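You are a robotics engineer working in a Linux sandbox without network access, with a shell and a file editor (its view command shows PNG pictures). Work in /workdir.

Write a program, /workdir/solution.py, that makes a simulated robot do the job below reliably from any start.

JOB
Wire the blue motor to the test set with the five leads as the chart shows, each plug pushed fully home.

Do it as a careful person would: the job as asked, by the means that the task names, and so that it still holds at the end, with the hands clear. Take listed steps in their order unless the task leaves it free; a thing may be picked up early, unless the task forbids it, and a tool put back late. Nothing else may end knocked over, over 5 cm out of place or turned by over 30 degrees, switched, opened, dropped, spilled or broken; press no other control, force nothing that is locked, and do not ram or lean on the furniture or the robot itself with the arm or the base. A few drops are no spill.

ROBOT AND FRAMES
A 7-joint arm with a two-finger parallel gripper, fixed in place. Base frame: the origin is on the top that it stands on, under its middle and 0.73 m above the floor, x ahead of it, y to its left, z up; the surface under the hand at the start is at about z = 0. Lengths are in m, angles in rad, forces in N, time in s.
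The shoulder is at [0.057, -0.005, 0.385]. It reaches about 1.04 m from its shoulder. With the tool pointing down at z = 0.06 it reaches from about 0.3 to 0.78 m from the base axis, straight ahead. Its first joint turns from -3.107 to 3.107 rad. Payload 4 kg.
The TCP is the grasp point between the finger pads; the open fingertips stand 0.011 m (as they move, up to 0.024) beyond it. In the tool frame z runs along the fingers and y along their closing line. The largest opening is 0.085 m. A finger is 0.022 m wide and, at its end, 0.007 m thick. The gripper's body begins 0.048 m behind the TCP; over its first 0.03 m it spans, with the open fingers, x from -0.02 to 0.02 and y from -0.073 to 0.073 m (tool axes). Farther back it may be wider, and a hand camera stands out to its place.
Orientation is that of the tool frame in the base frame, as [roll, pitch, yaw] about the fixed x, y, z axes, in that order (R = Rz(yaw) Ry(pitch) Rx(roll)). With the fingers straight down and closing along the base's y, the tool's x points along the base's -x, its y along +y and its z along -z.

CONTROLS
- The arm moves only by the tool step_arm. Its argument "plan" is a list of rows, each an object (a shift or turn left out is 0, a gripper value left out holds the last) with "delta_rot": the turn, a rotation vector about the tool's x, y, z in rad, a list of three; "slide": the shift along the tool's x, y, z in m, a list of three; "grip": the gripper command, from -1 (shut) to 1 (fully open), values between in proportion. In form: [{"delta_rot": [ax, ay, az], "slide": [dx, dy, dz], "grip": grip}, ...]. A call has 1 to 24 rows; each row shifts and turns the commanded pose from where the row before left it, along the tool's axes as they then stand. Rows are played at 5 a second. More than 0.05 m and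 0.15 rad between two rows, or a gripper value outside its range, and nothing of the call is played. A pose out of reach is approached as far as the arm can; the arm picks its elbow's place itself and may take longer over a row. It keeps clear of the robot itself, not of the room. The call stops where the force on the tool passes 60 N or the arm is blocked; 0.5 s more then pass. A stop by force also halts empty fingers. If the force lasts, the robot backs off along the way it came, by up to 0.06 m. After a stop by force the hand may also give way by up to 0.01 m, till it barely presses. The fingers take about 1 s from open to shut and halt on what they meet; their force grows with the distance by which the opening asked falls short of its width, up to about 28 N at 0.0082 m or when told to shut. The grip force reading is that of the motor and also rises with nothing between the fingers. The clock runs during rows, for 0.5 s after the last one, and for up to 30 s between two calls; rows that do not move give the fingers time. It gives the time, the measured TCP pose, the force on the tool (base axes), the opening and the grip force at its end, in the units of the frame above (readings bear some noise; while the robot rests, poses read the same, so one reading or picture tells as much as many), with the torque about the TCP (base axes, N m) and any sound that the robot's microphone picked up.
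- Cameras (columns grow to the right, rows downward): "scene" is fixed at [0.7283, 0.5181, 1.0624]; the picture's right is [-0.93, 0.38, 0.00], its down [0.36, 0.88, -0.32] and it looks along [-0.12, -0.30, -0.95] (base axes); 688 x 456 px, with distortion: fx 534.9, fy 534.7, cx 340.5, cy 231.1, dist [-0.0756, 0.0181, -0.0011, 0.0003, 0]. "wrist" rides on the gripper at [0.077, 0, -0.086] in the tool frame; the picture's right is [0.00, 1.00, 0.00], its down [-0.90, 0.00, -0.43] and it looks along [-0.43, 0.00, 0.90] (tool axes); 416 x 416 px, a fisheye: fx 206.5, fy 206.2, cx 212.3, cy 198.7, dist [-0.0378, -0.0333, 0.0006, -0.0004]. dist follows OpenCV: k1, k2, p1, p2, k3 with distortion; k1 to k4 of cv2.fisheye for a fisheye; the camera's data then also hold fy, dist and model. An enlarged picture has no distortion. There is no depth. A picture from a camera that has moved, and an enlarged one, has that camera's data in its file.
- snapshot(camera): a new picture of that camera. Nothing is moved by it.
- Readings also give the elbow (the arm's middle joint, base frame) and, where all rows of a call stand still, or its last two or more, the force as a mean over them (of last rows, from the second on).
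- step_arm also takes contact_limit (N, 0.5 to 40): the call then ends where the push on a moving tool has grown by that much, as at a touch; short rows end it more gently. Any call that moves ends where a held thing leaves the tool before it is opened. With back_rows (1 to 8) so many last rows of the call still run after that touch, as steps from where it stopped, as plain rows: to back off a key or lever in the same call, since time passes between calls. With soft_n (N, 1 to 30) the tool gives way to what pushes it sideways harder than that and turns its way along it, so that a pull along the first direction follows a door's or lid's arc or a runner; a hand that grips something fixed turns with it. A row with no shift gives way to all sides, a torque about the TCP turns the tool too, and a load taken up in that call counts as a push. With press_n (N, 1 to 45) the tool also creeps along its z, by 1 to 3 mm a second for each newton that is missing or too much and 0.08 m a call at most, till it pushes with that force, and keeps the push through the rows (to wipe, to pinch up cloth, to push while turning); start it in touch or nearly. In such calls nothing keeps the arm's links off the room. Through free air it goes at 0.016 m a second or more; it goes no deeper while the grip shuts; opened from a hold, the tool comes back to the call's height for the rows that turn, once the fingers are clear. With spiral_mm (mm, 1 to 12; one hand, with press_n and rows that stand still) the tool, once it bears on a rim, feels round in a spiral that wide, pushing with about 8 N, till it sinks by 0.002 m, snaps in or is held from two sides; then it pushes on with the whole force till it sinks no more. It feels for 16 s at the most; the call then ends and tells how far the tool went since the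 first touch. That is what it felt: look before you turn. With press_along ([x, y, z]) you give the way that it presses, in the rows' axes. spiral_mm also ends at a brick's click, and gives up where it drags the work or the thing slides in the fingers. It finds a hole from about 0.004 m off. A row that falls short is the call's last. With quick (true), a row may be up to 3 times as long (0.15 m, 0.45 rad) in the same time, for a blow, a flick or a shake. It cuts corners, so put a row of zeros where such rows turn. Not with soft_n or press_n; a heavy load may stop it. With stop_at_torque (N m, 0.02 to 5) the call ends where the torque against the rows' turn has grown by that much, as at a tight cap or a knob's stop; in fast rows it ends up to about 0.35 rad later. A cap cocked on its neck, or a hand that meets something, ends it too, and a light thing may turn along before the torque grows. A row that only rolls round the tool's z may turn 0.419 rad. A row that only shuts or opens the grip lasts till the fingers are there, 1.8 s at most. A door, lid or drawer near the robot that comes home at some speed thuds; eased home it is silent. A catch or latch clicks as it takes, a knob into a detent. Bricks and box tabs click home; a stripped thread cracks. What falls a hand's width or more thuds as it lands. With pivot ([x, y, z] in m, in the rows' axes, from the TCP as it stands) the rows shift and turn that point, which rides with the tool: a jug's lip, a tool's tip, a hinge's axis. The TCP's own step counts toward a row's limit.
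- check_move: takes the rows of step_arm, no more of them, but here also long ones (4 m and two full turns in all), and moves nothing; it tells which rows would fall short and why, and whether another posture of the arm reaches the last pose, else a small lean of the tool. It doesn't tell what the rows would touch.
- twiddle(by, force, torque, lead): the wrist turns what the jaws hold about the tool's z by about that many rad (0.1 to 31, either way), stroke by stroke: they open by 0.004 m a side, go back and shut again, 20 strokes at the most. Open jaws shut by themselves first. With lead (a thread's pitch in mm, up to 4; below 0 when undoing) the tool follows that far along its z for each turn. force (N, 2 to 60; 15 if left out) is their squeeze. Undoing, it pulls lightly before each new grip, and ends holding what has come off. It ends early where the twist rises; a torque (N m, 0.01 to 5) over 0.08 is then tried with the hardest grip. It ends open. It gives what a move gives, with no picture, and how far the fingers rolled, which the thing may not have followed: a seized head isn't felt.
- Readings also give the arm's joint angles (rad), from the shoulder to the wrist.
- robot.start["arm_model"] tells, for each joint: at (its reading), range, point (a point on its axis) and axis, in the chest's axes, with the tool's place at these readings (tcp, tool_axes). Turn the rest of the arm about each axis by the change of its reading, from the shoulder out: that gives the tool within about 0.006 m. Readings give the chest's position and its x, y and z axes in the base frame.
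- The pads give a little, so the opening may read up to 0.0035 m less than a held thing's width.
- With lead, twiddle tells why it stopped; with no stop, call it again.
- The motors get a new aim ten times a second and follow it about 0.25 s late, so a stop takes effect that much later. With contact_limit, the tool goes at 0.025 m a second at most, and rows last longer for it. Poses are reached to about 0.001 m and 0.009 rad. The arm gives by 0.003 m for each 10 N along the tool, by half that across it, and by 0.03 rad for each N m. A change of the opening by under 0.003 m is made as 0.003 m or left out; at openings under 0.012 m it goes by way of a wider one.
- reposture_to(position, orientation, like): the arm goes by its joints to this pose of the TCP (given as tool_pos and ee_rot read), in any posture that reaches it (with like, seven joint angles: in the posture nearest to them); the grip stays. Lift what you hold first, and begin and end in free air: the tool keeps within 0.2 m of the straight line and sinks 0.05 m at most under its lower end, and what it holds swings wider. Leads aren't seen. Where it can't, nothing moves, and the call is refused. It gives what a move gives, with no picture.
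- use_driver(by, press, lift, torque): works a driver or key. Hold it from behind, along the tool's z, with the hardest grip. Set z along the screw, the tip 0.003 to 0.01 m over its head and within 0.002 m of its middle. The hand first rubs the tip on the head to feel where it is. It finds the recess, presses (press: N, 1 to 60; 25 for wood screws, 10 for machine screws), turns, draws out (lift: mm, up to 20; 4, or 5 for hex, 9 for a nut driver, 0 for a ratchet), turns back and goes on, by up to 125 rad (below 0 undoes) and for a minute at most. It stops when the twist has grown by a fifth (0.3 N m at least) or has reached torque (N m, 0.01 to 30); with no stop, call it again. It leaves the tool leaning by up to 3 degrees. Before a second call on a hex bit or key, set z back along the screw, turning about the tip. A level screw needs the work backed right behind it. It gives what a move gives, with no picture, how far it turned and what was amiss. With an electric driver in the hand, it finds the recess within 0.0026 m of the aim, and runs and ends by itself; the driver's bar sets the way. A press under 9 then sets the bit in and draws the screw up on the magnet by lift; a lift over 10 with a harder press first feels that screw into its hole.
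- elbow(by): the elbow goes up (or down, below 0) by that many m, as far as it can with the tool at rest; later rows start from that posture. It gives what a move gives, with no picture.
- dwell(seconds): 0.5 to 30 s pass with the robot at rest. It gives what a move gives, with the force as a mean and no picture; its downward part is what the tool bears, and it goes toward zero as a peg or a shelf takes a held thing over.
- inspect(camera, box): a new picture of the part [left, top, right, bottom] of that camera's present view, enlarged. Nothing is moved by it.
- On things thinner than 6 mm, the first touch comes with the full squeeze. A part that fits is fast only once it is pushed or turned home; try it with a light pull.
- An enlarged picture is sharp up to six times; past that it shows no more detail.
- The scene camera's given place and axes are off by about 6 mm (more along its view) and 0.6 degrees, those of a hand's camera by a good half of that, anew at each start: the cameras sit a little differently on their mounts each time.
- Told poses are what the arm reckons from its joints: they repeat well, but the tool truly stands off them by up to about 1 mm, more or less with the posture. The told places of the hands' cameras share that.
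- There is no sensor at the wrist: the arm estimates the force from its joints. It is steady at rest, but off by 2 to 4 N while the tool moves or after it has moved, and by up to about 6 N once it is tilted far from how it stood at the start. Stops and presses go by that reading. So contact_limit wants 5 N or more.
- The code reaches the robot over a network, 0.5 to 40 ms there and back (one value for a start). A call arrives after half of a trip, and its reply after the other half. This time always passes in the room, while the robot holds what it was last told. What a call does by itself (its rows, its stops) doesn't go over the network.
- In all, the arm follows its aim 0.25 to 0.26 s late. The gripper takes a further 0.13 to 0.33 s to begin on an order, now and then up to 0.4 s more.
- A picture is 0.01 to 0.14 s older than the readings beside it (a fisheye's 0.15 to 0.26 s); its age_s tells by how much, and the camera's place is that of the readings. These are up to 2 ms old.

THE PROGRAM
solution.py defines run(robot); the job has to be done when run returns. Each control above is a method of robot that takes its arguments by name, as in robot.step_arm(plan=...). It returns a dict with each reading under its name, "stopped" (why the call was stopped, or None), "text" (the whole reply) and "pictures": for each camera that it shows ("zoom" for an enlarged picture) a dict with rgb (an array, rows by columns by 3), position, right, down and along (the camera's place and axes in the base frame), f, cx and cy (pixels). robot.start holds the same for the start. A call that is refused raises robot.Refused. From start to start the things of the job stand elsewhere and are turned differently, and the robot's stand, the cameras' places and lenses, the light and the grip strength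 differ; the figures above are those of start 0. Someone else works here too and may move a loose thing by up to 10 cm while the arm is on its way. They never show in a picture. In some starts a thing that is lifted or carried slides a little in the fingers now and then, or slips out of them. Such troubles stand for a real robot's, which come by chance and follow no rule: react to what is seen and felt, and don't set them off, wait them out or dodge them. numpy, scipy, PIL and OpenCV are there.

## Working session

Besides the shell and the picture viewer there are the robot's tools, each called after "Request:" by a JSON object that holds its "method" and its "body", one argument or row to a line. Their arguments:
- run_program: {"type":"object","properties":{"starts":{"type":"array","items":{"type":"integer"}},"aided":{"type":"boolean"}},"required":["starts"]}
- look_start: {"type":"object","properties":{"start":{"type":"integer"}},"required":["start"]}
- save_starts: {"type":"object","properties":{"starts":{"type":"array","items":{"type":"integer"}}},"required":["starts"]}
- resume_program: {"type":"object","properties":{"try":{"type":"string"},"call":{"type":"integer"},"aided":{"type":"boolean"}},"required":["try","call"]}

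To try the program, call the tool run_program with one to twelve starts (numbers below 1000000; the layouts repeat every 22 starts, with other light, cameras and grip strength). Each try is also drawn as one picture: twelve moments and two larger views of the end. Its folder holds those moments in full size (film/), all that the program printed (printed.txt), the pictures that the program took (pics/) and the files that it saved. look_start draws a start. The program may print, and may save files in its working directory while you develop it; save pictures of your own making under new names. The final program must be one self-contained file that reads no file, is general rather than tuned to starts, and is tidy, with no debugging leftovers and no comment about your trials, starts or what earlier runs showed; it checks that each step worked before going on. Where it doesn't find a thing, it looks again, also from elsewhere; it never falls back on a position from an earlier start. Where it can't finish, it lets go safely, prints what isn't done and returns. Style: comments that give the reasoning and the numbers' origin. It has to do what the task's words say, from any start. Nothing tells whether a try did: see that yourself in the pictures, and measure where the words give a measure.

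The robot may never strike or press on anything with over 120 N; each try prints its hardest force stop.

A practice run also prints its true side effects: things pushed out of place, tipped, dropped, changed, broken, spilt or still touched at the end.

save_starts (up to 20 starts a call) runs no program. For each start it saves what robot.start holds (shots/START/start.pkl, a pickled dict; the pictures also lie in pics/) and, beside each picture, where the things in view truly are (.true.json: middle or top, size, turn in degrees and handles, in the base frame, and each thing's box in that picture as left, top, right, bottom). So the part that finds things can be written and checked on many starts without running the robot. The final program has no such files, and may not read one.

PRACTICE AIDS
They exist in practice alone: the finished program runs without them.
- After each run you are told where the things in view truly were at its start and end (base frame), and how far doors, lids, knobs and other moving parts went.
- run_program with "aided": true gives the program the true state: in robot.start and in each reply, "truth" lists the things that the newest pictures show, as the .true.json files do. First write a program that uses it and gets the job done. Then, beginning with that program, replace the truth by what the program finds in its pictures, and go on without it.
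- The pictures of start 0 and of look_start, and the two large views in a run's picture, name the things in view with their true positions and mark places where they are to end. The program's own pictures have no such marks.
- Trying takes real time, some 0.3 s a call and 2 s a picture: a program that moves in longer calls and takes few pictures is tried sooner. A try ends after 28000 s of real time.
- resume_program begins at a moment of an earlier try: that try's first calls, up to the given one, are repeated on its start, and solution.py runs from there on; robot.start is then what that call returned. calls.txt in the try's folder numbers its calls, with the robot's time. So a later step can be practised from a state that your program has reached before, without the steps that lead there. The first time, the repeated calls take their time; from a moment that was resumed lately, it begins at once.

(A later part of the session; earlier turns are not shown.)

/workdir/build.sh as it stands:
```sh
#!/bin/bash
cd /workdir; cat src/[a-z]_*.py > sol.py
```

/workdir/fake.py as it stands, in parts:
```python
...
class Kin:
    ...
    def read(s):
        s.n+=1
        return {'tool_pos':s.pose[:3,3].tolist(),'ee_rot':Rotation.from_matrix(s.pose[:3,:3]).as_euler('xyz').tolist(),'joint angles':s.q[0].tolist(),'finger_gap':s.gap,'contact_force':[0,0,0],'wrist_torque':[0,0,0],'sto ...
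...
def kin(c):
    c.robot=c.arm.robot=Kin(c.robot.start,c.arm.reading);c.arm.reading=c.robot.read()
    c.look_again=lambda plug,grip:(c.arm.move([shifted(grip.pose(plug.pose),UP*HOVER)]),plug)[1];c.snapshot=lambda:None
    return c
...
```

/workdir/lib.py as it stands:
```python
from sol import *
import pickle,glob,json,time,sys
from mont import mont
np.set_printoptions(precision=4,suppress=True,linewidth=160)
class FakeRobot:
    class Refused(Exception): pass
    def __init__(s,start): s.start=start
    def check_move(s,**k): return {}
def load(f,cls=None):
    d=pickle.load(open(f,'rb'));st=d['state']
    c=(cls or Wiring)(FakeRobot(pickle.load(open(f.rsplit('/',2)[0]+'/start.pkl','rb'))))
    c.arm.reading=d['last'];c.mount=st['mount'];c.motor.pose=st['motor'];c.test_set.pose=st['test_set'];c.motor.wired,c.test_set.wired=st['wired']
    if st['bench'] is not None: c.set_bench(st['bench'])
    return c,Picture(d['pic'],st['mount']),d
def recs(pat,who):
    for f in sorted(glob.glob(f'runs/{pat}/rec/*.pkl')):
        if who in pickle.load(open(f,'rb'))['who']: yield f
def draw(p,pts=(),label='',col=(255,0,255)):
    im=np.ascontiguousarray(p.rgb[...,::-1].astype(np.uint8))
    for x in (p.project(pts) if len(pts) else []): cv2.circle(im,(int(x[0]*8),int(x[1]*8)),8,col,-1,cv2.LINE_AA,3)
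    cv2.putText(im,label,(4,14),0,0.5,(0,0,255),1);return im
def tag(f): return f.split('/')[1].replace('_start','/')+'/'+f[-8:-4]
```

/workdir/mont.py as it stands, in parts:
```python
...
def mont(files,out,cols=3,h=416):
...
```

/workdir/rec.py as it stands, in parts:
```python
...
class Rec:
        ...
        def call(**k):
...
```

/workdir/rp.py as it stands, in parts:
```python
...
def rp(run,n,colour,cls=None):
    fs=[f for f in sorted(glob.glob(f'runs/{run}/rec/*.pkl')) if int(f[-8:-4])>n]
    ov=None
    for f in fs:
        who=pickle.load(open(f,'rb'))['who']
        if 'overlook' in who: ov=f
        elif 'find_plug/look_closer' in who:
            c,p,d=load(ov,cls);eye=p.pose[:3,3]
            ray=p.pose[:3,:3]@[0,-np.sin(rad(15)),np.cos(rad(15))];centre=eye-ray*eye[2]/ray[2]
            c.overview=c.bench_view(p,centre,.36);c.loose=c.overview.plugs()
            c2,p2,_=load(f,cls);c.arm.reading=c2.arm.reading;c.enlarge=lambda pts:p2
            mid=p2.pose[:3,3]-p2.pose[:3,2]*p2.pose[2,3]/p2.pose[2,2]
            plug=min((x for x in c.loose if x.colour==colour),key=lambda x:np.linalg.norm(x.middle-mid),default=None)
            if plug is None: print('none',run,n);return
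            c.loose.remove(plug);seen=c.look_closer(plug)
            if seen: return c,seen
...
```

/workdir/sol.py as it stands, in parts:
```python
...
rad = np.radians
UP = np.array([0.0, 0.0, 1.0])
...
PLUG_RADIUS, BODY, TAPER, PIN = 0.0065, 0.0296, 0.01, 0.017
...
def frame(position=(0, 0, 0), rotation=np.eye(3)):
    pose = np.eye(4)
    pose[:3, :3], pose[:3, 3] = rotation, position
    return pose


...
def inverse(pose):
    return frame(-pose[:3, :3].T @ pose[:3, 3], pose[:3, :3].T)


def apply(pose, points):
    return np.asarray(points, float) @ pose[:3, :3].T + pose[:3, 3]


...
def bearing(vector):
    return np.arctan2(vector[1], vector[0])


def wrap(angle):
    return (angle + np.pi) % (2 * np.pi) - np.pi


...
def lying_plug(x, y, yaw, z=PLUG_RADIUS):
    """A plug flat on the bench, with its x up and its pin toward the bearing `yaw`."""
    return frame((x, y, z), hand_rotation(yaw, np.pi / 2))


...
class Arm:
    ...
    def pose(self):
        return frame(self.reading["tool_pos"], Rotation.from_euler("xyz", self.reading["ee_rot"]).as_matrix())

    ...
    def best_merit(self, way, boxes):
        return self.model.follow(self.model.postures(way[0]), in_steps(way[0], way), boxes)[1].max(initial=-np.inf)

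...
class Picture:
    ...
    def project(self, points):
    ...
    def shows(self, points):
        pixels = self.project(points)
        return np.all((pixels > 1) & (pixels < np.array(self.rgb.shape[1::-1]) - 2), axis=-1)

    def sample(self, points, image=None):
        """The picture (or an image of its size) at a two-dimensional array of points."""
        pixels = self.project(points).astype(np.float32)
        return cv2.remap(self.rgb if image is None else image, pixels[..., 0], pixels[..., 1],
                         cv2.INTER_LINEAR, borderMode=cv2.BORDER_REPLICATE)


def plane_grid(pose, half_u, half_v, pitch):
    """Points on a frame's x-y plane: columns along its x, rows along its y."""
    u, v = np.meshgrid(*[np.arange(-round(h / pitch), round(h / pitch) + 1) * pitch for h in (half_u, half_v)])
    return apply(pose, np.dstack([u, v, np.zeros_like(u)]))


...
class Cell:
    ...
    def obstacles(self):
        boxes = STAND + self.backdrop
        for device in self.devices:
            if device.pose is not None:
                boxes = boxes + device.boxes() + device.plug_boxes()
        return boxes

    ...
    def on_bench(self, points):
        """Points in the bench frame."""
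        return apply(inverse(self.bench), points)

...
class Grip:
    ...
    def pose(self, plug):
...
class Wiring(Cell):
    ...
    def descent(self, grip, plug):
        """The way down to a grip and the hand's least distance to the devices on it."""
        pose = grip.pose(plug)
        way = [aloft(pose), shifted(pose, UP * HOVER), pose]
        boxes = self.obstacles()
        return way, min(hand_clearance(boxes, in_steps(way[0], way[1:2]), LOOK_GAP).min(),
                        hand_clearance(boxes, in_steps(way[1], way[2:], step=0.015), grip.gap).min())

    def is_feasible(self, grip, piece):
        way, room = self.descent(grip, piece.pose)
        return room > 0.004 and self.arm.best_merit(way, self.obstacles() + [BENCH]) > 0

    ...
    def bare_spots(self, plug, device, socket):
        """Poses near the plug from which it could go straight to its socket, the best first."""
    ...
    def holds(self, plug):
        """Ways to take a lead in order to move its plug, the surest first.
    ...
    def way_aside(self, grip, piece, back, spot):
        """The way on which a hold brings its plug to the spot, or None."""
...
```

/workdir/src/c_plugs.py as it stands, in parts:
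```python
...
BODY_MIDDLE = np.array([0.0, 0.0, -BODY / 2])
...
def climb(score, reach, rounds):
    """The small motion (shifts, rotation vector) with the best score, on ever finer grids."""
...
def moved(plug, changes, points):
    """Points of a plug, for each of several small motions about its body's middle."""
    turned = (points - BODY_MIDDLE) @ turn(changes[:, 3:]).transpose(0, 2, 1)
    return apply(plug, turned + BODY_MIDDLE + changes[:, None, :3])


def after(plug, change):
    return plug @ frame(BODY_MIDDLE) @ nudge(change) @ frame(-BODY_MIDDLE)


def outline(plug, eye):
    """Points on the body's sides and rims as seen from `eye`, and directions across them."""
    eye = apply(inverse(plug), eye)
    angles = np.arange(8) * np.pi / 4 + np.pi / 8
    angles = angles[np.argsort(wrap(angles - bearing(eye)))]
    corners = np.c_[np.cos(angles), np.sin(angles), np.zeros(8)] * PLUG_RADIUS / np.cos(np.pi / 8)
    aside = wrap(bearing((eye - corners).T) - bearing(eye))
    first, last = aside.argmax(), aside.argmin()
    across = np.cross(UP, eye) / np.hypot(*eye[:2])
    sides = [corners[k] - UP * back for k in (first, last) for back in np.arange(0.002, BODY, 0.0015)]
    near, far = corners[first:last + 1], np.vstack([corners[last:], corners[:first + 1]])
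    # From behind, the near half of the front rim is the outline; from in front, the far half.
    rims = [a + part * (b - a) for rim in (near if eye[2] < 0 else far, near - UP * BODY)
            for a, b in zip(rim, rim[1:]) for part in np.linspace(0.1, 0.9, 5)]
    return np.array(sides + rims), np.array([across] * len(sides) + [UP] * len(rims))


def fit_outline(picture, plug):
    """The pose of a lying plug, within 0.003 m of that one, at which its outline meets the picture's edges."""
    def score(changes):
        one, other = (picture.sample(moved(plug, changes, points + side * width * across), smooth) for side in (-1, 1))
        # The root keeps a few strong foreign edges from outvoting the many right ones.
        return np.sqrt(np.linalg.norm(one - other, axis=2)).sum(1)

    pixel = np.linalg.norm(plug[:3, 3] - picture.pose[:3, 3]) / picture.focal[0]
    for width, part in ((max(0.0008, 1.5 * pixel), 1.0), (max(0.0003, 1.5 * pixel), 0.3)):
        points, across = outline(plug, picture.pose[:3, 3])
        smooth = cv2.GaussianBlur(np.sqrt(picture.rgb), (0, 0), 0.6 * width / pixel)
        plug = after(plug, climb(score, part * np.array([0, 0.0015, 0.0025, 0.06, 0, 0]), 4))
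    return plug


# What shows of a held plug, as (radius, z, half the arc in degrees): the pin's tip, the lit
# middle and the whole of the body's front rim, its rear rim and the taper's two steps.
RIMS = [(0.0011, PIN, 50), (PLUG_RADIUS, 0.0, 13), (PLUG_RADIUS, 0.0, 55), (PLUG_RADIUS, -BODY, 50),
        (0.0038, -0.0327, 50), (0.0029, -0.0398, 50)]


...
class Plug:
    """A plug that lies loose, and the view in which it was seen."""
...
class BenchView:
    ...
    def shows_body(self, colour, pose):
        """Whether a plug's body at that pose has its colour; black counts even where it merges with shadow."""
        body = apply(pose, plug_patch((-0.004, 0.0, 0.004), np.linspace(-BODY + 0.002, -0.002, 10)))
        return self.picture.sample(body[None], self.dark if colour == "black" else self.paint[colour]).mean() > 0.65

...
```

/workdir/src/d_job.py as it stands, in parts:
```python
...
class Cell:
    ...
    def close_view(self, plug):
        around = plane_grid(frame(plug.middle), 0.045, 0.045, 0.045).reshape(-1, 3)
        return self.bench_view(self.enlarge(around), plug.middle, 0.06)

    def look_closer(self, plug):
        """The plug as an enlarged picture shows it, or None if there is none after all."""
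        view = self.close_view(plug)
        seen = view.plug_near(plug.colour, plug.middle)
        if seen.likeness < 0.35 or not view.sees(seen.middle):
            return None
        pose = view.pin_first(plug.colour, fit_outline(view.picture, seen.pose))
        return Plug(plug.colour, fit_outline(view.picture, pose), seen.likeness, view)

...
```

Request:
{"method": "run_program", "body": {
  "starts": [30,31,33,61,62,63,64,65],
  "aided": true
}}

```text
start 30: the program ran to its end; ended at 1777 s after 1171 calls; force stops 1, the hardest at 60 N; side effects: none; picture: runs/022_start30/film.png
truly, at the start (base frame, m): red test lead middle [0.519, 0.247, 0.003]; red plug middle [0.828, 0.26, 0.006], turned 86.0 degrees; red plug middle [0.212, 0.265, 0.007], turned 164.0 degrees; black test lead middle [0.538, 0.164, 0.003]; black plug middle [0.847, 0.159, 0.006], turned 82.0 degrees; black plug middle [0.229, 0.167, 0.006], turned 9.0 degrees; yellow test lead middle [0.603, 0.323, 0.002]; yellow plug middle [0.912, 0.314, 0.006], turned 61.0 degrees; yellow plug middle [0.293, 0.331, 0.006], turned 56.0 degrees; blue test lead middle [0.494, 0.182, 0.002]; blue plug middle [0.796, 0.214, 0.006], turned 94.0 degrees; blue plug middle [0.192, 0.136, 0.006], turned -80.0 degrees; green test lead middle [0.413, 0.256, 0.003]; green plug middle [0.717, 0.293, 0.006], turned 96.0 degrees; green plug middle [0.108, 0.235, 0.006], turned 94.0 degrees; wiring chart middle [0.605, -0.193, 0.133], turned -173.0 degrees
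truly, at the end (base frame, m): red test lead middle [0.373, 0.237, 0.022]; red plug middle [0.251, 0.279, 0.009], turned -7.0 degrees; red plug middle [0.363, 0.17, 0.01], turned 164.0 degrees; black test lead middle [0.521, 0.133, 0.085]; black plug middle [0.358, 0.092, 0.149], turned 139.0 degrees; black plug middle [0.687, 0.09, 0.081], turned -117.0 degrees; yellow test lead middle [0.51, 0.03, 0.119]; yellow plug middle [0.648, 0.081, 0.081], turned 74.0 degrees; yellow plug middle [0.396, 0.095, 0.149], turned -132.0 degrees; blue test lead middle [0.473, 0.136, 0.09]; blue plug middle [0.609, 0.072, 0.081], turned 118.0 degrees; blue plug middle [0.38, 0.058, 0.149], turned -85.0 degrees; green test lead middle [0.458, 0.143, 0.1]; green plug middle [0.57, 0.062, 0.081], turned 103.0 degrees; green plug middle [0.343, 0.055, 0.149], turned -86.0 degrees; blue motor middle [0.379, 0.075, 0.069], turned -175.0 degrees

start 31: the program ran to its end; ended at 970 s after 694 calls; force stops 0; side effects: none; picture: runs/022_start31/film.png
truly, at the start (base frame, m): red test lead middle [0.548, 0.294, 0.002]; red plug middle [0.858, 0.288, 0.006], turned 48.0 degrees; red plug middle [0.239, 0.299, 0.006], turned 36.0 degrees; black test lead middle [0.523, 0.232, 0.002]; black plug middle [0.833, 0.229, 0.006], turned 60.0 degrees; black plug middle [0.214, 0.235, 0.006], turned 70.0 degrees; yellow test lead middle [0.554, 0.379, 0.002]; yellow plug middle [0.863, 0.383, 0.006], turned 63.0 degrees; yellow plug middle [0.244, 0.374, 0.006], turned 59.0 degrees; blue test lead middle [0.435, 0.279, 0.002]; blue plug middle [0.744, 0.275, 0.006], turned 57.0 degrees; blue plug middle [0.125, 0.281, 0.006], turned 75.0 degrees; green test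 lead middle [0.439, 0.328, 0.002]; green plug middle [0.749, 0.325, 0.006], turned 76.0 degrees; green plug middle [0.13, 0.329, 0.006], turned 78.0 degrees; blue motor middle [0.38, 0.135, 0.069], turned -165.0 degrees
truly, at the end (base frame, m): red test lead middle [0.554, 0.232, 0.121]; red plug middle [0.736, 0.178, 0.081], turned 93.0 degrees; red plug middle [0.421, 0.128, 0.149], turned -76.0 degrees; black test lead middle [0.507, 0.23, 0.111]; black plug middle [0.696, 0.176, 0.081], turned 93.0 degrees; black plug middle [0.357, 0.149, 0.149], turned -74.0 degrees; yellow test lead middle [0.509, 0.249, 0.108]; yellow plug middle [0.656, 0.173, 0.081], turned 93.0 degrees; yellow plug middle [0.394, 0.158, 0.149], turned -75.0 degrees; blue test lead middle [0.472, 0.103, 0.094]; blue plug middle [0.617, 0.171, 0.081], turned 94.0 degrees; blue plug middle [0.384, 0.119, 0.149], turned -75.0 degrees; green test lead middle [0.456, 0.094, 0.1]; green plug middle [0.577, 0.168, 0.081], turned 93.0 degrees; green plug middle [0.348, 0.109, 0.149], turned -61.0 degrees; motor test set middle [0.659, 0.135, 0.035], turned -177.0 degrees

start 33: the program ran to its end; ended at 955 s after 662 calls; force stops 0; side effects: none; picture: runs/022_start33/film.png
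truly, at the start (base frame, m): red test lead middle [0.49, 0.207, 0.002]; red plug middle [0.8, 0.212, 0.006], turned 51.0 degrees; red plug middle [0.181, 0.202, 0.006], turned 40.0 degrees; black test lead middle [0.554, 0.25, 0.002]; black plug middle [0.863, 0.263, 0.006], turned 63.0 degrees; black plug middle [0.245, 0.237, 0.006], turned 73.0 degrees; yellow test lead middle [0.478, 0.376, 0.002]; yellow plug middle [0.787, 0.37, 0.006], turned 62.0 degrees; yellow plug middle [0.168, 0.381, 0.006], turned 57.0 degrees; blue test lead middle [0.459, 0.264, 0.002]; blue plug middle [0.768, 0.279, 0.006], turned 61.0 degrees; blue plug middle [0.15, 0.247, 0.006], turned 79.0 degrees; green test lead middle [0.478, 0.341, 0.002]; green plug middle [0.788, 0.336, 0.006], turned 76.0 degrees; green plug middle [0.169, 0.346, 0.006], turned 78.0 degrees; blue motor middle [0.381, 0.107, 0.069], turned 166.0 degrees
truly, at the end (base frame, m): red test lead middle [0.552, 0.186, 0.125]; red plug middle [0.743, 0.137, 0.081], turned 90.0 degrees; red plug middle [0.414, 0.081, 0.149], turned -59.0 degrees; black test lead middle [0.527, 0.204, 0.11]; black plug middle [0.703, 0.137, 0.081], turned 59.0 degrees; black plug middle [0.368, 0.13, 0.149], turned -89.0 degrees; yellow test lead middle [0.517, 0.209, 0.108]; yellow plug middle [0.663, 0.138, 0.081], turned 59.0 degrees; yellow plug middle [0.404, 0.121, 0.149], turned -73.0 degrees; blue test lead middle [0.477, 0.152, 0.112]; blue plug middle [0.623, 0.138, 0.081], turned 119.0 degrees; blue plug middle [0.377, 0.091, 0.149], turned -59.0 degrees; green test lead middle [0.439, 0.07, 0.096]; green plug middle [0.583, 0.138, 0.081], turned 120.0 degrees; green plug middle [0.34, 0.1, 0.149], turned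 -74.0 degrees; motor test set middle [0.663, 0.1, 0.035], turned 179.0 degrees

start 61: the program ran to its end; ended at 1572 s after 1061 calls; force stops 0; side effects: none; picture: runs/022_start61/film.png
truly, at the start (base frame, m): red test lead middle [0.568, 0.309, 0.003]; red plug middle [0.874, 0.357, 0.006], turned 1.0 degrees; red plug middle [0.263, 0.259, 0.007], turned -170.0 degrees; black test lead middle [0.581, 0.351, 0.002]; black plug middle [0.888, 0.394, 0.006], turned 69.0 degrees; black plug middle [0.275, 0.308, 0.006], turned 78.0 degrees; yellow test lead middle [0.448, 0.432, 0.002]; yellow plug middle [0.757, 0.435, 0.006], turned 63.0 degrees; yellow plug middle [0.138, 0.427, 0.006], turned 58.0 degrees; blue test lead middle [0.366, 0.279, 0.003]; blue plug middle [0.671, 0.269, 0.006], turned 83.0 degrees; blue plug middle [0.059, 0.278, 0.006], turned 7.0 degrees; green test lead middle [0.442, 0.268, 0.002]; green plug middle [0.746, 0.309, 0.006], turned 86.0 degrees; green plug middle [0.137, 0.231, 0.006], turned 72.0 degrees; blue motor middle [0.324, 0.161, 0.069], turned -174.0 degrees
truly, at the end (base frame, m): red test lead middle [0.492, 0.252, 0.12]; red plug middle [0.686, 0.208, 0.081], turned 97.0 degrees; red plug middle [0.364, 0.148, 0.149], turned -114.0 degrees; black test lead middle [0.466, 0.245, 0.097]; black plug middle [0.646, 0.202, 0.081], turned 98.0 degrees; black plug middle [0.303, 0.178, 0.149], turned -115.0 degrees; yellow test lead middle [0.451, 0.25, 0.088]; yellow plug middle [0.606, 0.197, 0.081], turned 96.0 degrees; yellow plug middle [0.341, 0.182, 0.149], turned -53.0 degrees; blue test lead middle [0.428, 0.242, 0.098]; blue plug middle [0.567, 0.192, 0.081], turned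 96.0 degrees; blue plug middle [0.326, 0.144, 0.149], turned -69.0 degrees; green test lead middle [0.384, 0.215, 0.089]; green plug middle [0.527, 0.187, 0.081], turned -38.0 degrees; green plug middle [0.288, 0.14, 0.149], turned -10.0 degrees; motor test set middle [0.611, 0.16, 0.035], turned -173.0 degrees

start 62: the program ran to its end; ended at 1074 s after 710 calls; force stops 0; side effects: none; picture: runs/022_start62/film.png
truly, at the start (base frame, m): red test lead middle [0.549, 0.34, 0.003]; red plug middle [0.855, 0.327, 0.006], turned 95.0 degrees; red plug middle [0.24, 0.346, 0.006], turned -15.0 degrees; black test lead middle [0.573, 0.278, 0.002]; black plug middle [0.882, 0.293, 0.006], turned 64.0 degrees; black plug middle [0.264, 0.263, 0.006], turned 73.0 degrees; yellow test lead middle [0.501, 0.429, 0.002]; yellow plug middle [0.81, 0.429, 0.006], turned 63.0 degrees; yellow plug middle [0.191, 0.428, 0.006], turned 58.0 degrees; blue test lead middle [0.553, 0.337, 0.002]; blue plug middle [0.858, 0.366, 0.006], turned -77.0 degrees; blue plug middle [0.247, 0.318, 0.006], turned 92.0 degrees; green test lead middle [0.435, 0.37, 0.002]; green plug middle [0.744, 0.387, 0.006], turned 79.0 degrees; green plug middle [0.127, 0.352, 0.006], turned 81.0 degrees; blue motor middle [0.373, 0.159, 0.069], turned 172.0 degrees
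truly, at the end (base frame, m): red test lead middle [0.531, 0.256, 0.121]; red plug middle [0.722, 0.227, 0.081], turned 95.0 degrees; red plug middle [0.409, 0.138, 0.149], turned -52.0 degrees; black test lead middle [0.492, 0.26, 0.11]; black plug middle [0.683, 0.223, 0.081], turned 96.0 degrees; black plug middle [0.357, 0.181, 0.149], turned -84.0 degrees; yellow test lead middle [0.5, 0.267, 0.092]; yellow plug middle [0.643, 0.219, 0.081], turned 96.0 degrees; yellow plug middle [0.395, 0.176, 0.149], turned -84.0 degrees; blue test lead middle [0.549, 0.227, 0.128]; blue plug middle [0.371, 0.143, 0.15], turned -97.0 degrees; blue plug middle [0.603, 0.215, 0.081], turned -118.0 degrees; green test lead middle [0.431, 0.122, 0.102]; green plug middle [0.563, 0.21, 0.082], turned 97.0 degrees; green plug middle [0.333, 0.148, 0.149], turned -53.0 degrees; motor test set middle [0.647, 0.181, 0.035], turned -174.0 degrees

start 63: the program ran to its end; ended at 1329 s after 880 calls; force stops 0; side effects: none; picture: runs/022_start63/film.png
truly, at the start (base frame, m): red test lead middle [0.576, 0.4, 0.002]; red plug middle [0.886, 0.403, 0.006], turned 50.0 degrees; red plug middle [0.267, 0.397, 0.006], turned 39.0 degrees; black test lead middle [0.557, 0.348, 0.002]; black plug middle [0.864, 0.368, 0.006], turned 99.0 degrees; black plug middle [0.251, 0.337, 0.006], turned 91.0 degrees; yellow test lead middle [0.543, 0.488, 0.003]; yellow plug middle [0.85, 0.464, 0.006], turned 86.0 degrees; yellow plug middle [0.236, 0.475, 0.006], turned -81.0 degrees; blue test lead middle [0.397, 0.328, 0.003]; blue plug middle [0.701, 0.37, 0.006], turned -107.0 degrees; blue plug middle [0.094, 0.273, 0.006], turned 149.0 degrees; green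 test lead middle [0.462, 0.455, 0.002]; green plug middle [0.762, 0.485, 0.006], turned 72.0 degrees; green plug middle [0.159, 0.426, 0.006], turned 97.0 degrees; blue motor middle [0.384, 0.226, 0.069], turned 175.0 degrees
truly, at the end (base frame, m): red test lead middle [0.52, 0.283, 0.108]; red plug middle [0.42, 0.206, 0.149], turned 144.0 degrees; red plug middle [0.73, 0.266, 0.081], turned -92.0 degrees; black test lead middle [0.516, 0.317, 0.092]; black plug middle [0.69, 0.268, 0.081], turned 87.0 degrees; black plug middle [0.367, 0.247, 0.149], turned -80.0 degrees; yellow test lead middle [0.5, 0.321, 0.096]; yellow plug middle [0.65, 0.27, 0.081], turned 89.0 degrees; yellow plug middle [0.404, 0.244, 0.149], turned -79.0 degrees; blue test lead middle [0.484, 0.313, 0.102]; blue plug middle [0.61, 0.272, 0.081], turned -4.0 degrees; blue plug middle [0.382, 0.209, 0.149], turned -35.0 degrees; green test lead middle [0.458, 0.317, 0.11]; green plug middle [0.57, 0.273, 0.081], turned 87.0 degrees; green plug middle [0.344, 0.213, 0.149], turned -64.0 degrees; motor test set middle [0.649, 0.232, 0.035], turned 177.0 degrees

start 64: the program ran to its end; ended at 1065 s after 765 calls; force stops 0; side effects: none; picture: runs/022_start64/film.png
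truly, at the start (base frame, m): red test lead middle [0.538, 0.395, 0.002]; red plug middle [0.847, 0.388, 0.006], turned 48.0 degrees; red plug middle [0.229, 0.403, 0.006], turned 38.0 degrees; black test lead middle [0.476, 0.339, 0.002]; black plug middle [0.785, 0.345, 0.006], turned 62.0 degrees; black plug middle [0.166, 0.332, 0.006], turned 72.0 degrees; yellow test lead middle [0.528, 0.44, 0.004]; yellow plug middle [0.834, 0.427, 0.006], turned 83.0 degrees; yellow plug middle [0.222, 0.473, 0.007], turned 172.0 degrees; blue test lead middle [0.386, 0.363, 0.002]; blue plug middle [0.696, 0.372, 0.006], turned 60.0 degrees; blue plug middle [0.077, 0.352, 0.006], turned 78.0 degrees; green test lead middle [0.419, 0.457, 0.002]; green plug middle [0.723, 0.453, 0.006], turned 29.0 degrees; green plug middle [0.112, 0.454, 0.006], turned 90.0 degrees; blue motor middle [0.334, 0.22, 0.069], turned 172.0 degrees
truly, at the end (base frame, m): red test lead middle [0.492, 0.312, 0.124]; red plug middle [0.68, 0.273, 0.081], turned 97.0 degrees; red plug middle [0.369, 0.198, 0.149], turned -53.0 degrees; black test lead middle [0.454, 0.316, 0.095]; black plug middle [0.64, 0.269, 0.081], turned 95.0 degrees; black plug middle [0.318, 0.242, 0.149], turned -53.0 degrees; yellow test lead middle [0.521, 0.308, 0.107]; yellow plug middle [0.355, 0.237, 0.149], turned -68.0 degrees; yellow plug middle [0.6, 0.265, 0.081], turned -85.0 degrees; blue test lead middle [0.419, 0.186, 0.095]; blue plug middle [0.561, 0.262, 0.081], turned 98.0 degrees; blue plug middle [0.332, 0.204, 0.149], turned -68.0 degrees; green test lead middle [0.452, 0.178, 0.207]; green plug middle [0.521, 0.258, 0.081], turned 96.0 degrees; green plug middle [0.294, 0.209, 0.149],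 turned -53.0 degrees; motor test set middle [0.604, 0.228, 0.035], turned -174.0 degrees

start 65: the program ran to its end; ended at 917 s after 637 calls; force stops 0; side effects: none; picture: runs/022_start65/film.png
truly, at the start (base frame, m): red test lead middle [0.549, 0.322, 0.002]; red plug middle [0.858, 0.328, 0.006], turned 51.0 degrees; red plug middle [0.239, 0.316, 0.006], turned 40.0 degrees; black test lead middle [0.561, 0.233, 0.002]; black plug middle [0.87, 0.232, 0.006], turned -63.0 degrees; black plug middle [0.253, 0.237, 0.006], turned 84.0 degrees; yellow test lead middle [0.474, 0.39, 0.002]; yellow plug middle [0.783, 0.393, 0.006], turned 63.0 degrees; yellow plug middle [0.164, 0.387, 0.006], turned 58.0 degrees; blue test lead middle [0.472, 0.221, 0.003]; blue plug middle [0.772, 0.286, 0.006], turned -77.0 degrees; blue plug middle [0.168, 0.173, 0.006], turned 90.0 degrees; green test lead middle [0.474, 0.332, 0.002]; green plug middle [0.783, 0.338, 0.006], turned 78.0 degrees; green plug middle [0.164, 0.326, 0.006], turned 80.0 degrees; blue motor middle [0.384, 0.113, 0.069], turned 166.0 degrees
truly, at the end (base frame, m): red test lead middle [0.536, 0.218, 0.132]; red plug middle [0.725, 0.187, 0.081], turned 91.0 degrees; red plug middle [0.417, 0.088, 0.149], turned -59.0 degrees; black test lead middle [0.505, 0.227, 0.096]; black plug middle [0.685, 0.186, 0.081], turned 91.0 degrees; black plug middle [0.371, 0.136, 0.149], turned -88.0 degrees; yellow test lead middle [0.478, 0.229, 0.115]; yellow plug middle [0.645, 0.185, 0.081], turned 91.0 degrees; yellow plug middle [0.407, 0.127, 0.149], turned -74.0 degrees; blue test lead middle [0.459, 0.215, 0.111]; blue plug middle [0.605, 0.184, 0.081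], turned 90.0 degrees; blue plug middle [0.38, 0.097, 0.149], turned -104.0 degrees; green test lead middle [0.445, 0.228, 0.105]; green plug middle [0.565, 0.183, 0.081], turned 91.0 degrees; green plug middle [0.343, 0.106, 0.149], turned -60.0 degrees; motor test set middle [0.646, 0.147, 0.035], turned -179.0 degrees
```

```bash
cd /workdir; cat > dbg.sh <<'E'
#!/bin/bash
# compact event log; lines of attempts that went straight through are left out unless $2 is set
for d in /workdir/runs/$1; do echo -n "## $(basename $d)"; awk '/^[0-9]/{n=$1} /^DBG/{ if ($2=="rings") next; if ($2=="=====") printf "\n[%s]", n; $1=""; printf "%s;", $0}' $d/log.txt | sed -E "s/===== //; s/ +/ /g; s/\[ /[/g; s/'//g; s/np.float64//g; s/, /,/g; s/test set/set/; s/; the commanded pose is now the measured one//; s/([^0-9])0\./\1./g; s/TROUBLE/!!/g; s/ nogrip [^;]*;//; s/rough \[[^]]*\] \[(\[[^]]*\]),\[[^]]*\],\[[^]]*\]\]/rough\1/; s/(over [^ ]* [^ ]*) \[[^]]*\]/\1/g; s/(circle [A-Za-z]* [^ ]*) \[[^]]*\]/\1/g; s/True/T/g; s/False/F/g" | { if [ -z "$2" ]; then grep -vE '^\[[0-9]+\] [a-z]+ [a-z]+;( rough[^;]*;( slip [^;]*;)+)? (norings; )?over [^;]*; hop [^;]*; push T [^;]*;$'; else cat; fi; }; done
E
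./dbg.sh 022_start30; ./dbg.sh 022_start61
```

```text
## 022_start30
[78] black set; rough[.22,-.21]; slip 6.1; !! the fingers didnt get the lead alone;
[117] black set; !! there is no way to get at the black plug;
[185] black set; !! there is no way to get at the black plug; afresh; drawn T [-2.0,.4,-2.1] .0127;
[227] black motor; noroute [(1,0,63,144)]; rough[-.24,-.07]; slip 3.5; slip 8.7; slip 6.2; !! the cable keeps drawing the plug out of the pads;
[294] black motor; noroute [(1,0,76,92)]; rough[-.25,-.11]; slip 4.5; slip 5.1; slip 5.9; !! the cable keeps drawing the plug out of the pads;
[341] black motor; rough[-.28,-.14]; !! the fingers landed on something;
[423] black set; noroute [(1,0,-3,4)]; rough[.08,-.06]; slip -2.8; slip -1.3; over 4.6 5.0; hop 1.7; hop .4; hop 5.5; push T -12.9;
[606] green set; rough[.08,-.1]; !! the fingers landed on something;
[902] red motor; rake .0086 [-.38,-.26];
[931] red motor; rake .008 [-.39,-.26];
[957] red motor; rake .0121 [-.39,-.27];
[982] red motor; rake -.0009 [-.4,-.27];
[1007] red motor; rough[-.43,-.23]; slip -6.5; slip -6.7; slip -3.4; !! the cable keeps drawing the plug out of the pads; afresh; drawn T [-1.3,.5,-1.3] .0127;
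[1081] red set; rough[-.32,-.17];
[1125] red set; !! the red plug lies under the wired leads;
[1144] red motor; !! the fingers landed on something;
[1171] red motor;
[1171] END 8 t 1777.0 real 2021;
## 022_start61
[327] FORCED; drawn T [2.3,-2.3,.6] .0128;
[353] green set; over 1.1 6.3; hop 1.5; hop -.3; hop 6.0; push T -10.9;
[401] green motor; rough[-.42,-.07];
[433] green motor; rough[-.42,-.07];
[460] green motor; rough[-.41,-.08];
[487] green motor; rough[-.4,-.07];
[513] green motor; rough[-.39,-.08]; afresh; drawn T [2.7,-2.5,-.9] .0128;
[566] green set; noroute [(1,0,83,103)]; rough[.02,-.05];
[602] green set; rough[.03,-.12]; slip -2.6; slip -2.1; over -.8 5.5; hop 1.4; hop .1; hop 5.3; push T -11.8;
[664] green motor; rough[-.39,-.09];
[736] blue set; rake .0128 [.06,-.2];
[759] blue set; rake -.0 [.06,-.19];
[818] blue motor; rough[-.52,-.18];
[937] red motor; rake .0092 [-.34,-.22];
[957] red motor; rough[-.35,-.18];
[1061] END 10 t 1571.9 real 1778;
```

```bash
cd /workdir; cat > tops.py <<'E'
# usage: tops.py run call...   first close look's overview after each of these calls, rectified
from rp import *
ims=[];run=sys.argv[1].replace('/','_start')
for a in sys.argv[2:]:
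    if '/' in a: run=a.replace('/','_start');continue
    ov=None
    for f in sorted(glob.glob(f'runs/{run}/rec/*.pkl')):
        if int(f[-8:-4])<=int(a): continue
        who=pickle.load(open(f,'rb'))['who']
        if 'overlook' in who: ov=f
        elif ov and 'look_closer' in who: break
    c,p,d=load(ov);c2,p2,_=load(f);mid=c.on_bench(p2.pose[:3,3]-p2.pose[:3,2]*p2.pose[2,3]/p2.pose[2,2])
    g=plane_grid(c.bench@frame((mid[0],-.17,.004)),.16,.18,.0012)[::-1]
    im=np.ascontiguousarray(p.sample(g)[...,::-1].astype(np.uint8))
    g2=p2.shows(g);im[g2]=p2.sample(g)[...,::-1][g2]
    cv2.putText(im,run[9:]+':'+a,(4,14),0,.5,(0,0,255),1);ims.append(im)
mont(ims,'v/m.png',5,260)
E
python tops.py 022/30 117 227 902 957 982 1007 1081 1125 1144
```

```text
(no output)
```

View /workdir/v/m.png

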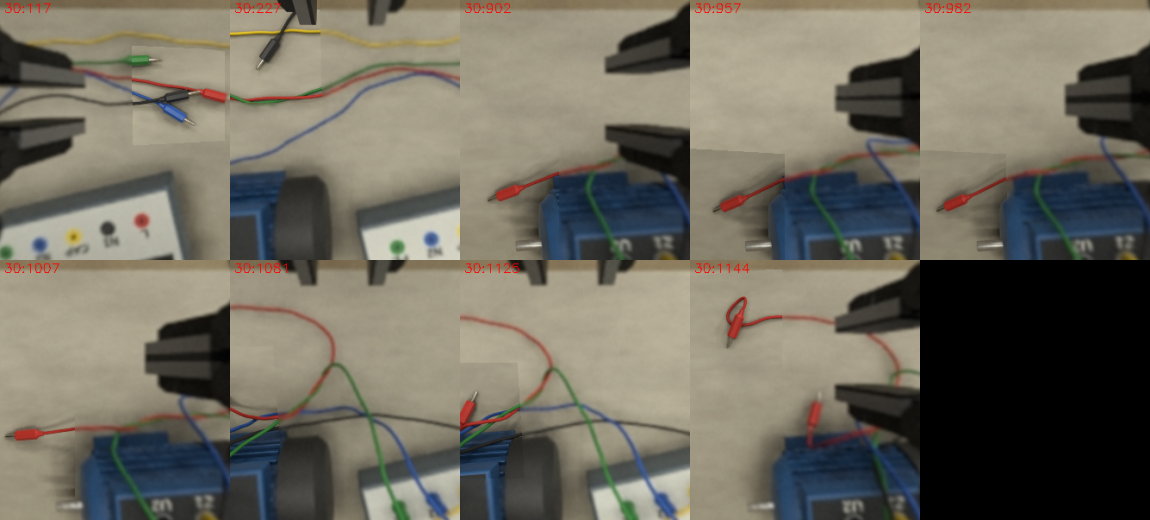

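```bash
cd /workdir; grep -h "^DBG rough" runs/022_start61/log.txt | sed -n 3,9p | cut -c1-120; cat > t.py <<'E'
from fake import *
c,plug=rp('022_start30',117,'black');c=kin(c)
print(c.on_bench(plug.middle),np.linalg.norm(plug.middle[:2]))
spots=list(itertools.islice(c.bare_spots(plug,c.test_set,'N1'),4));print('spots',[c.on_bench(s[:3,3])[:2].round(2) for s in spots])
print(sum(c.is_feasible(g,plug) for g in BODY_GRIPS))
E
python t.py; python tops.py 022/61 353 401 433 460 487 513 566 736 759 937
```

```text
DBG rough [0.015, 0.018, 0.0, 0.0, 0.0, 0.0] [[-0.42, -0.07], [-0.42, -0.07], [-0.42, -0.09]]
DBG rough [0.015, 0.018, 0.0, 0.0, 0.0, 0.0] [[-0.41, -0.08], [-0.41, -0.08], [-0.41, -0.1]]
DBG rough [0.015, 0.018, 0.0, 0.0, 0.0, 0.0] [[-0.4, -0.07], [-0.4, -0.07], [-0.4, -0.09]]
DBG rough [0.015, 0.018, 0.0, 0.0, 0.0, 0.0] [[-0.39, -0.08], [-0.39, -0.08], [-0.39, -0.1]]
DBG rough [0.0, 0.013, 0.0, 0.0, 0.0, 0.0] [[0.02, -0.05], [0.04, -0.11], [0.09, -0.16]]
DBG rough [0.015, 0.018, 0.0, 0.0, 0.0, 0.0] [[0.03, -0.12], [0.03, -0.12], [0.07, -0.13]]
DBG rough [0.015, 0.018, 0.0, 0.0, 0.0, 0.0] [[-0.39, -0.09], [-0.39, -0.09], [-0.39, -0.11]]
[ 0.1241 -0.1194  0.0065] 0.803630662537342
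spots [array([ 0.08, -0.16]), array([ 0.11, -0.18]), array([ 0.15, -0.09]), array([ 0.08, -0.11])]
21
```

View /workdir/v/m.png

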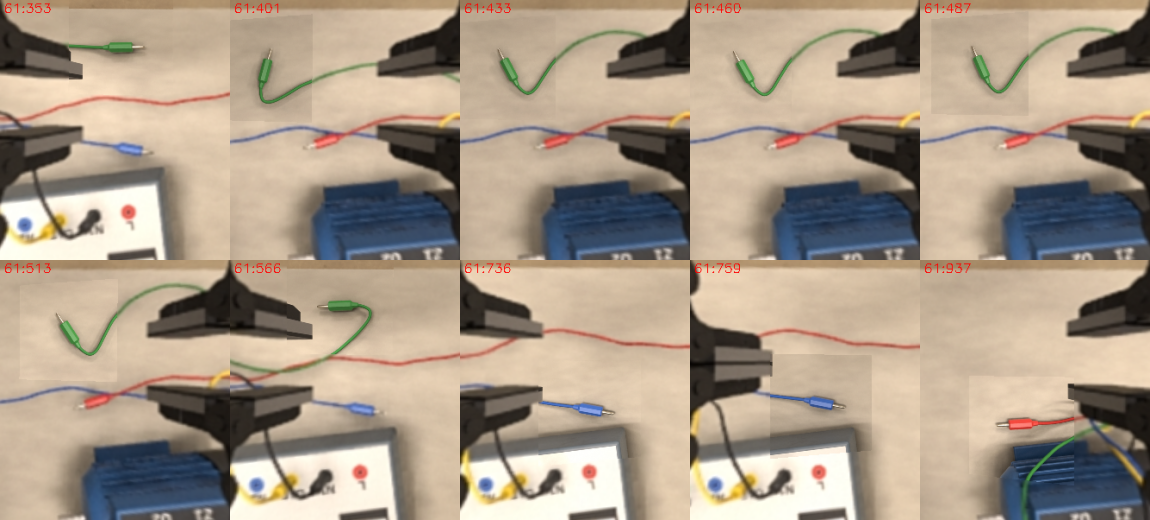

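```bash
cd /workdir; awk '/^[0-9]/{n=$1} n>=112 && n<=146' runs/022_start30/log.txt | sed -E 's/ t [0-9.]+ p/ p/; s/ q \[[^]]*\]//; s/0\.([0-9]{3})[0-9]/.\1/g' | cut -c1-150 | awk 'NR<8 || NR>14' | head -24; cat > t.py <<'E'
from fake import *
c,plug=rp('022_start30',117,'black');c=kin(c)
spots=list(itertools.islice(c.bare_spots(plug,c.test_set,'N1'),4));c.look_along=lambda p:[]
for k,(g,piece,back) in enumerate(c.holds(plug)):
    ws=[c.way_aside(g,piece,back,s) for s in spots]
    if k%3==0: print(np.round(list(vars(g).values()),3),[w and round(c.arm.best_merit(c.descent(g,piece.pose)[0]+w,c.obstacles()+[BENCH]),2) for w in ws])
E
python t.py
```

```text
112 step p [.723, .238, .025] F [-0.2, 0.9, 0.1] gap .003 _aside/regrip/shut_on/open_to/play 
DBG TROUBLE the fingers didn't get the lead alone
113 step p [.722, .237, .025] F [-0.3, 1.2, 0.1] gap .003 uble_in/recover/lower/attempt/play 
114 step p [.722, .238, .025] F [-1.4, 0.0, -1.6] gap .012 ble_in/recover/let_go/open_to/play 
115 step p [0.722, 0.238, .055] F [1.0, 0.1, -1.9] gap .012 ble_in/recover/let_go/attempt/play 
116 step p [.722, .237, .237] F [-1.1, 1.2, -1.0] gap .012 ouble_in/recover/rise/attempt/play 
117 step p [.721, .237, .273] F [-1.0, 0.7, -1.7] gap .012 ouble_in/recover/rise/attempt/play 
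DBG nogrip [(0, 0, 0, 53)]
126 step p [.733, .232, .276] F [-0.2, -0.4, -1.1] gap .012 own/go_to/travel/move/attempt/play 
127 step p [.732, .233, .231] F [-0.3, -0.5, 0.1] gap .012 /look_down/go_to/move/attempt/play 
128 dwel p [.732, .233, .231] F [-0.1, 0.2, -0.1] gap .012 ds/look_along/look_down/go_to/rest 
129 pic zoom f 446.0 aside/<genexpr>/holds/look_along/enlarge
DBG TROUBLE there is no way to get at the black plug
130 step p [.732, .233, .275] F [-0.5, 0.5, -0.5] gap .012 ouble_in/recover/rise/attempt/play 
DBG ===== black motor
132 step p [.647, .233, .276] F [-0.4, 1.2, 0.2] gap .012 own/go_to/travel/move/attempt/play 
133 step p [.563, .234, .278] F [-1.5, 0.0, 0.2] gap .012 own/go_to/travel/move/attempt/play 
134 step p [0.479, 0.235, 0.279] F [-2.5, -0.1, -0.7] gap .012 own/go_to/travel/move/attempt/play 
135 step p [.392, .236, .280] F [-1.5, -0.6, 0.3] gap .012 own/go_to/travel/move/attempt/play 
136 step p [.309, .237, .281] F [0.5, 0.3, 0.7] gap .012 own/go_to/travel/move/attempt/play 
137 step p [.308, .236, .281] F [0.6, 0.4, 0.4] gap .012 /look_down/go_to/move/attempt/play 
138 dwel p [.308, .236, .281] F [0.7, 0.4, 0.4] gap .012 plug/overlook/look_down/go_to/rest 
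139 pic wrist f 206.5 e_in/connect/find_plug/overlook/snapshot
140 pic zoom f 874.3 find_plug/look_closer/close_view/enlarge
[0.023 0.018 0.349 0.    1.    0.004] [np.float64(-inf), None, np.float64(-inf), np.float64(-inf)]
[0.023 0.018 0.611 0.209 1.    0.   ] [None, None, np.float64(-inf), np.float64(-inf)]
[0.008 0.018 0.349 0.    1.    0.   ] [None, None, np.float64(-inf), np.float64(-inf)]
[ 0.008  0.018  0.349 -0.209  1.     0.   ] [np.float64(-inf), None, np.float64(-inf), np.float64(-inf)]
[0.008 0.018 0.349 0.209 1.    0.   ] [None, None, np.float64(-inf), np.float64(-inf)]
[ 0.023  0.018  0.611 -0.209  1.     0.   ] [np.float64(-inf), None, np.float64(-inf), np.float64(-inf)]
[0.015 0.018 0.611 0.    1.    0.   ] [None, None, np.float64(-inf), np.float64(-inf)]
```

```bash
cd /workdir; cat > t.py <<'E'
from fake import *
c,plug=rp('022_start30',117,'black');v=plug.view;p=v.picture
print(np.degrees(plug.yaw-bearing(c.bench[:3,0])))
ims=[draw(p,apply(plug.pose,[(0,0,z) for z in np.linspace(-BODY,PIN,12)]))]+[np.dstack([x*255]*3).astype(np.uint8) for x in(v.paint['black'],v.dark)]
mont(ims,'v/m.png',3,330)
E
python t.py
```

```text
172.62328687414387
```

View /workdir/v/m.png

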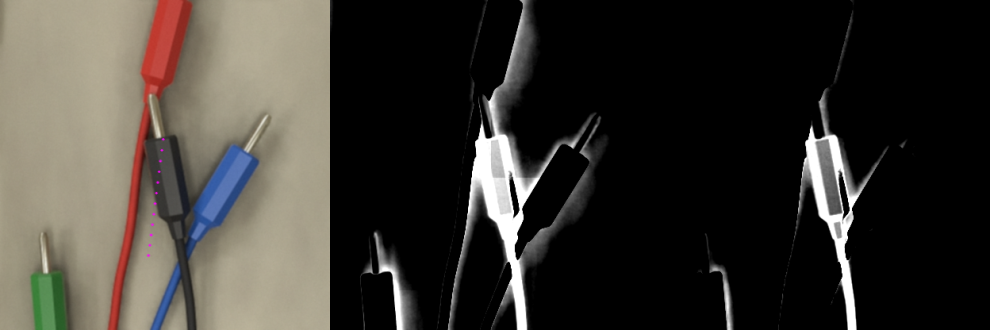

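```bash
cd /workdir; python - <<'E'
def cut(s,a,b,new):
    i=s.index(a);j=s.index(b,i) if b else len(s)
    return s[:i]+new+s[j:]
p='src/c_plugs.py';s=open(p).read()
s=cut(s,'def outline(','# What shows of a held plug','''def outline(plug, eye):
    """Sixteen points each on the body's two sides and two rims as seen from `eye`, and directions across them."""
    eye = apply(inverse(plug), eye)
    angles = np.arange(8) * np.pi / 4 + np.pi / 8
    angles = angles[np.argsort(wrap(angles - bearing(eye)))]
    corners = np.c_[np.cos(angles), np.sin(angles), np.zeros(8)] * PLUG_RADIUS / np.cos(np.pi / 8)
    aside = wrap(bearing((eye - corners).T) - bearing(eye))
    first, last = aside.argmax(), aside.argmin()
    sides = [corners[k] - UP * back for k in (first, last) for back in np.linspace(0.002, BODY - 0.002, 16)]
    near, far = corners[first:last + 1], np.vstack([corners[last:], corners[:first + 1]])
    # From behind, the near half of the front rim is the outline; from in front, the far half.
    rims = [rim[int(k)] + k % 1 * (rim[int(k) + 1] - rim[int(k)])
            for rim in (near if eye[2] < 0 else far, near - UP * BODY) for k in np.linspace(0.03, 0.97, 16) * (len(rim) - 1)]
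    return np.array(sides + rims), np.repeat([np.cross(UP, eye) / np.hypot(*eye[:2]), UP], 32, axis=0)


def fit_outline(picture, plug, is_rough=False):
    """The pose near that one at which a lying plug's outline meets the picture's edges."""
    def score(changes):
        one, other = (picture.sample(moved(plug, changes, points + side * width * across), smooth) for side in (-1, 1))
        # The root keeps a few strong foreign edges from outvoting the many right ones.
        strengths = np.sqrt(np.linalg.norm(one - other, axis=2)).reshape(len(changes), 4, -1).mean(2)
        return np.log(strengths + 0.3) @ (1.5, 1.5, 1.0, 1.0)

    pixel = np.linalg.norm(plug[:3, 3] - picture.pose[:3, 3]) / picture.focal[0]
    for width, part in ((max(0.0008, 1.5 * pixel), 1.0), (max(0.0003, 1.5 * pixel), 0.3)):
        points, across = outline(plug, picture.pose[:3, 3])
        smooth = cv2.GaussianBlur(np.sqrt(picture.rgb), (0, 0), 0.6 * width / pixel)
        if is_rough and part == 1.0:        # shadows can put the pose from colours 0.005 m and 25 degrees off
            shifts = np.linspace(-0.005, 0.005, 11)
            trials = np.array([(0, y, z, yaw, 0, 0) for y in shifts for z in shifts for yaw in rad(np.arange(-28, 29, 3.5))])
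            plug = after(plug, trials[score(trials).argmax()])
        plug = after(plug, climb(score, part * np.array([0, 0.0015, 0.0025, 0.06, 0, 0]), 4))
    return plug


''')
open(p,'w').write(s)
p='src/d_job.py';s=open(p).read()
s=s.replace("fit_outline(view.picture, seen.pose))","fit_outline(view.picture, seen.pose, is_rough=True))")
open(p,'w').write(s)
E
./build.sh; cat > close_eval.py <<'E'
from lib import *
ims=[];E={0:[],1:[]};bad=0;Y=[]
for run in sorted(sum([glob.glob(f'runs/{r}_*') for r in sys.argv[1:]],[])):
  s=None
  for f in sorted(glob.glob(run+'/rec/*.pkl')):
    who=pickle.load(open(f,'rb'))['who'];k=int('look_again' in who)
    if not k and 'look_closer' not in who: continue
    c,p,d=load(f);c.enlarge=lambda pts:p
    if not k:
        s=None;Ts=[t for t in d['truth'] or [] if 'plug' in t['name'] and t['centre'][2]<.0085]
        T=min(Ts,key=lambda t:np.linalg.norm(p.project(t['centre'])-p.rgb.shape[0]/2),default=None)
        if T is None or np.linalg.norm(p.project(T['centre'])-p.rgb.shape[0]/2)>45: continue
        col=T['name'].split()[0];s=c.look_closer(Plug(col,lying_plug(*T['centre'][:2],0)@frame(-BODY_MIDDLE),1,None))
    elif s:
        v=c.close_view(s);pose=fit_outline(p,s.pose);y=s.yaw;s=Plug(col,pose,1,v) if v.shows_body(col,pose) else None
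        if s: Y.append(np.degrees(wrap(s.yaw-y)))
    else: continue
    e=s and apply(inverse(s.pose),T['centre'])*1000+(0,0,10.5)
    if s is None or abs(e[2])>3.5 or abs(e[1])>3 or k and abs(Y[-1])>4:
        bad+=1
        if bad<=12:
            print(tag(f),col,k,e if s is None else (e.round(1),round(float(s.likeness),2)),k and round(Y[-1]))
            ims.append(cv2.resize(draw(p,apply(s.pose,[(0,0,z) for z in np.linspace(-BODY,PIN,20)]) if s else (),tag(f)),(300,300)))
        s=None
    else: E[k].append(e)
print(bad,[(len(e),np.mean(e,0).round(2),np.std(e,0).round(2)) for e in E.values()],np.std(Y));ims and mont(ims,'v/m.png',6,200)
E
python close_eval.py 018 021 022
```

```text
021/24/0522 red 1 (array([ 0.5, -0.9,  0.4]), 1.0) -4
022/30/0652 green 0 (array([-0.5,  3.5,  0.1]), 1.0) 0
2 [(300, array([-0.3 ,  0.04,  0.73]), array([0.43, 0.73, 0.77])), (275, array([-0.3 ,  0.09,  0.43]), array([0.43, 0.5 , 0.54]))] 0.5882692915681715
```

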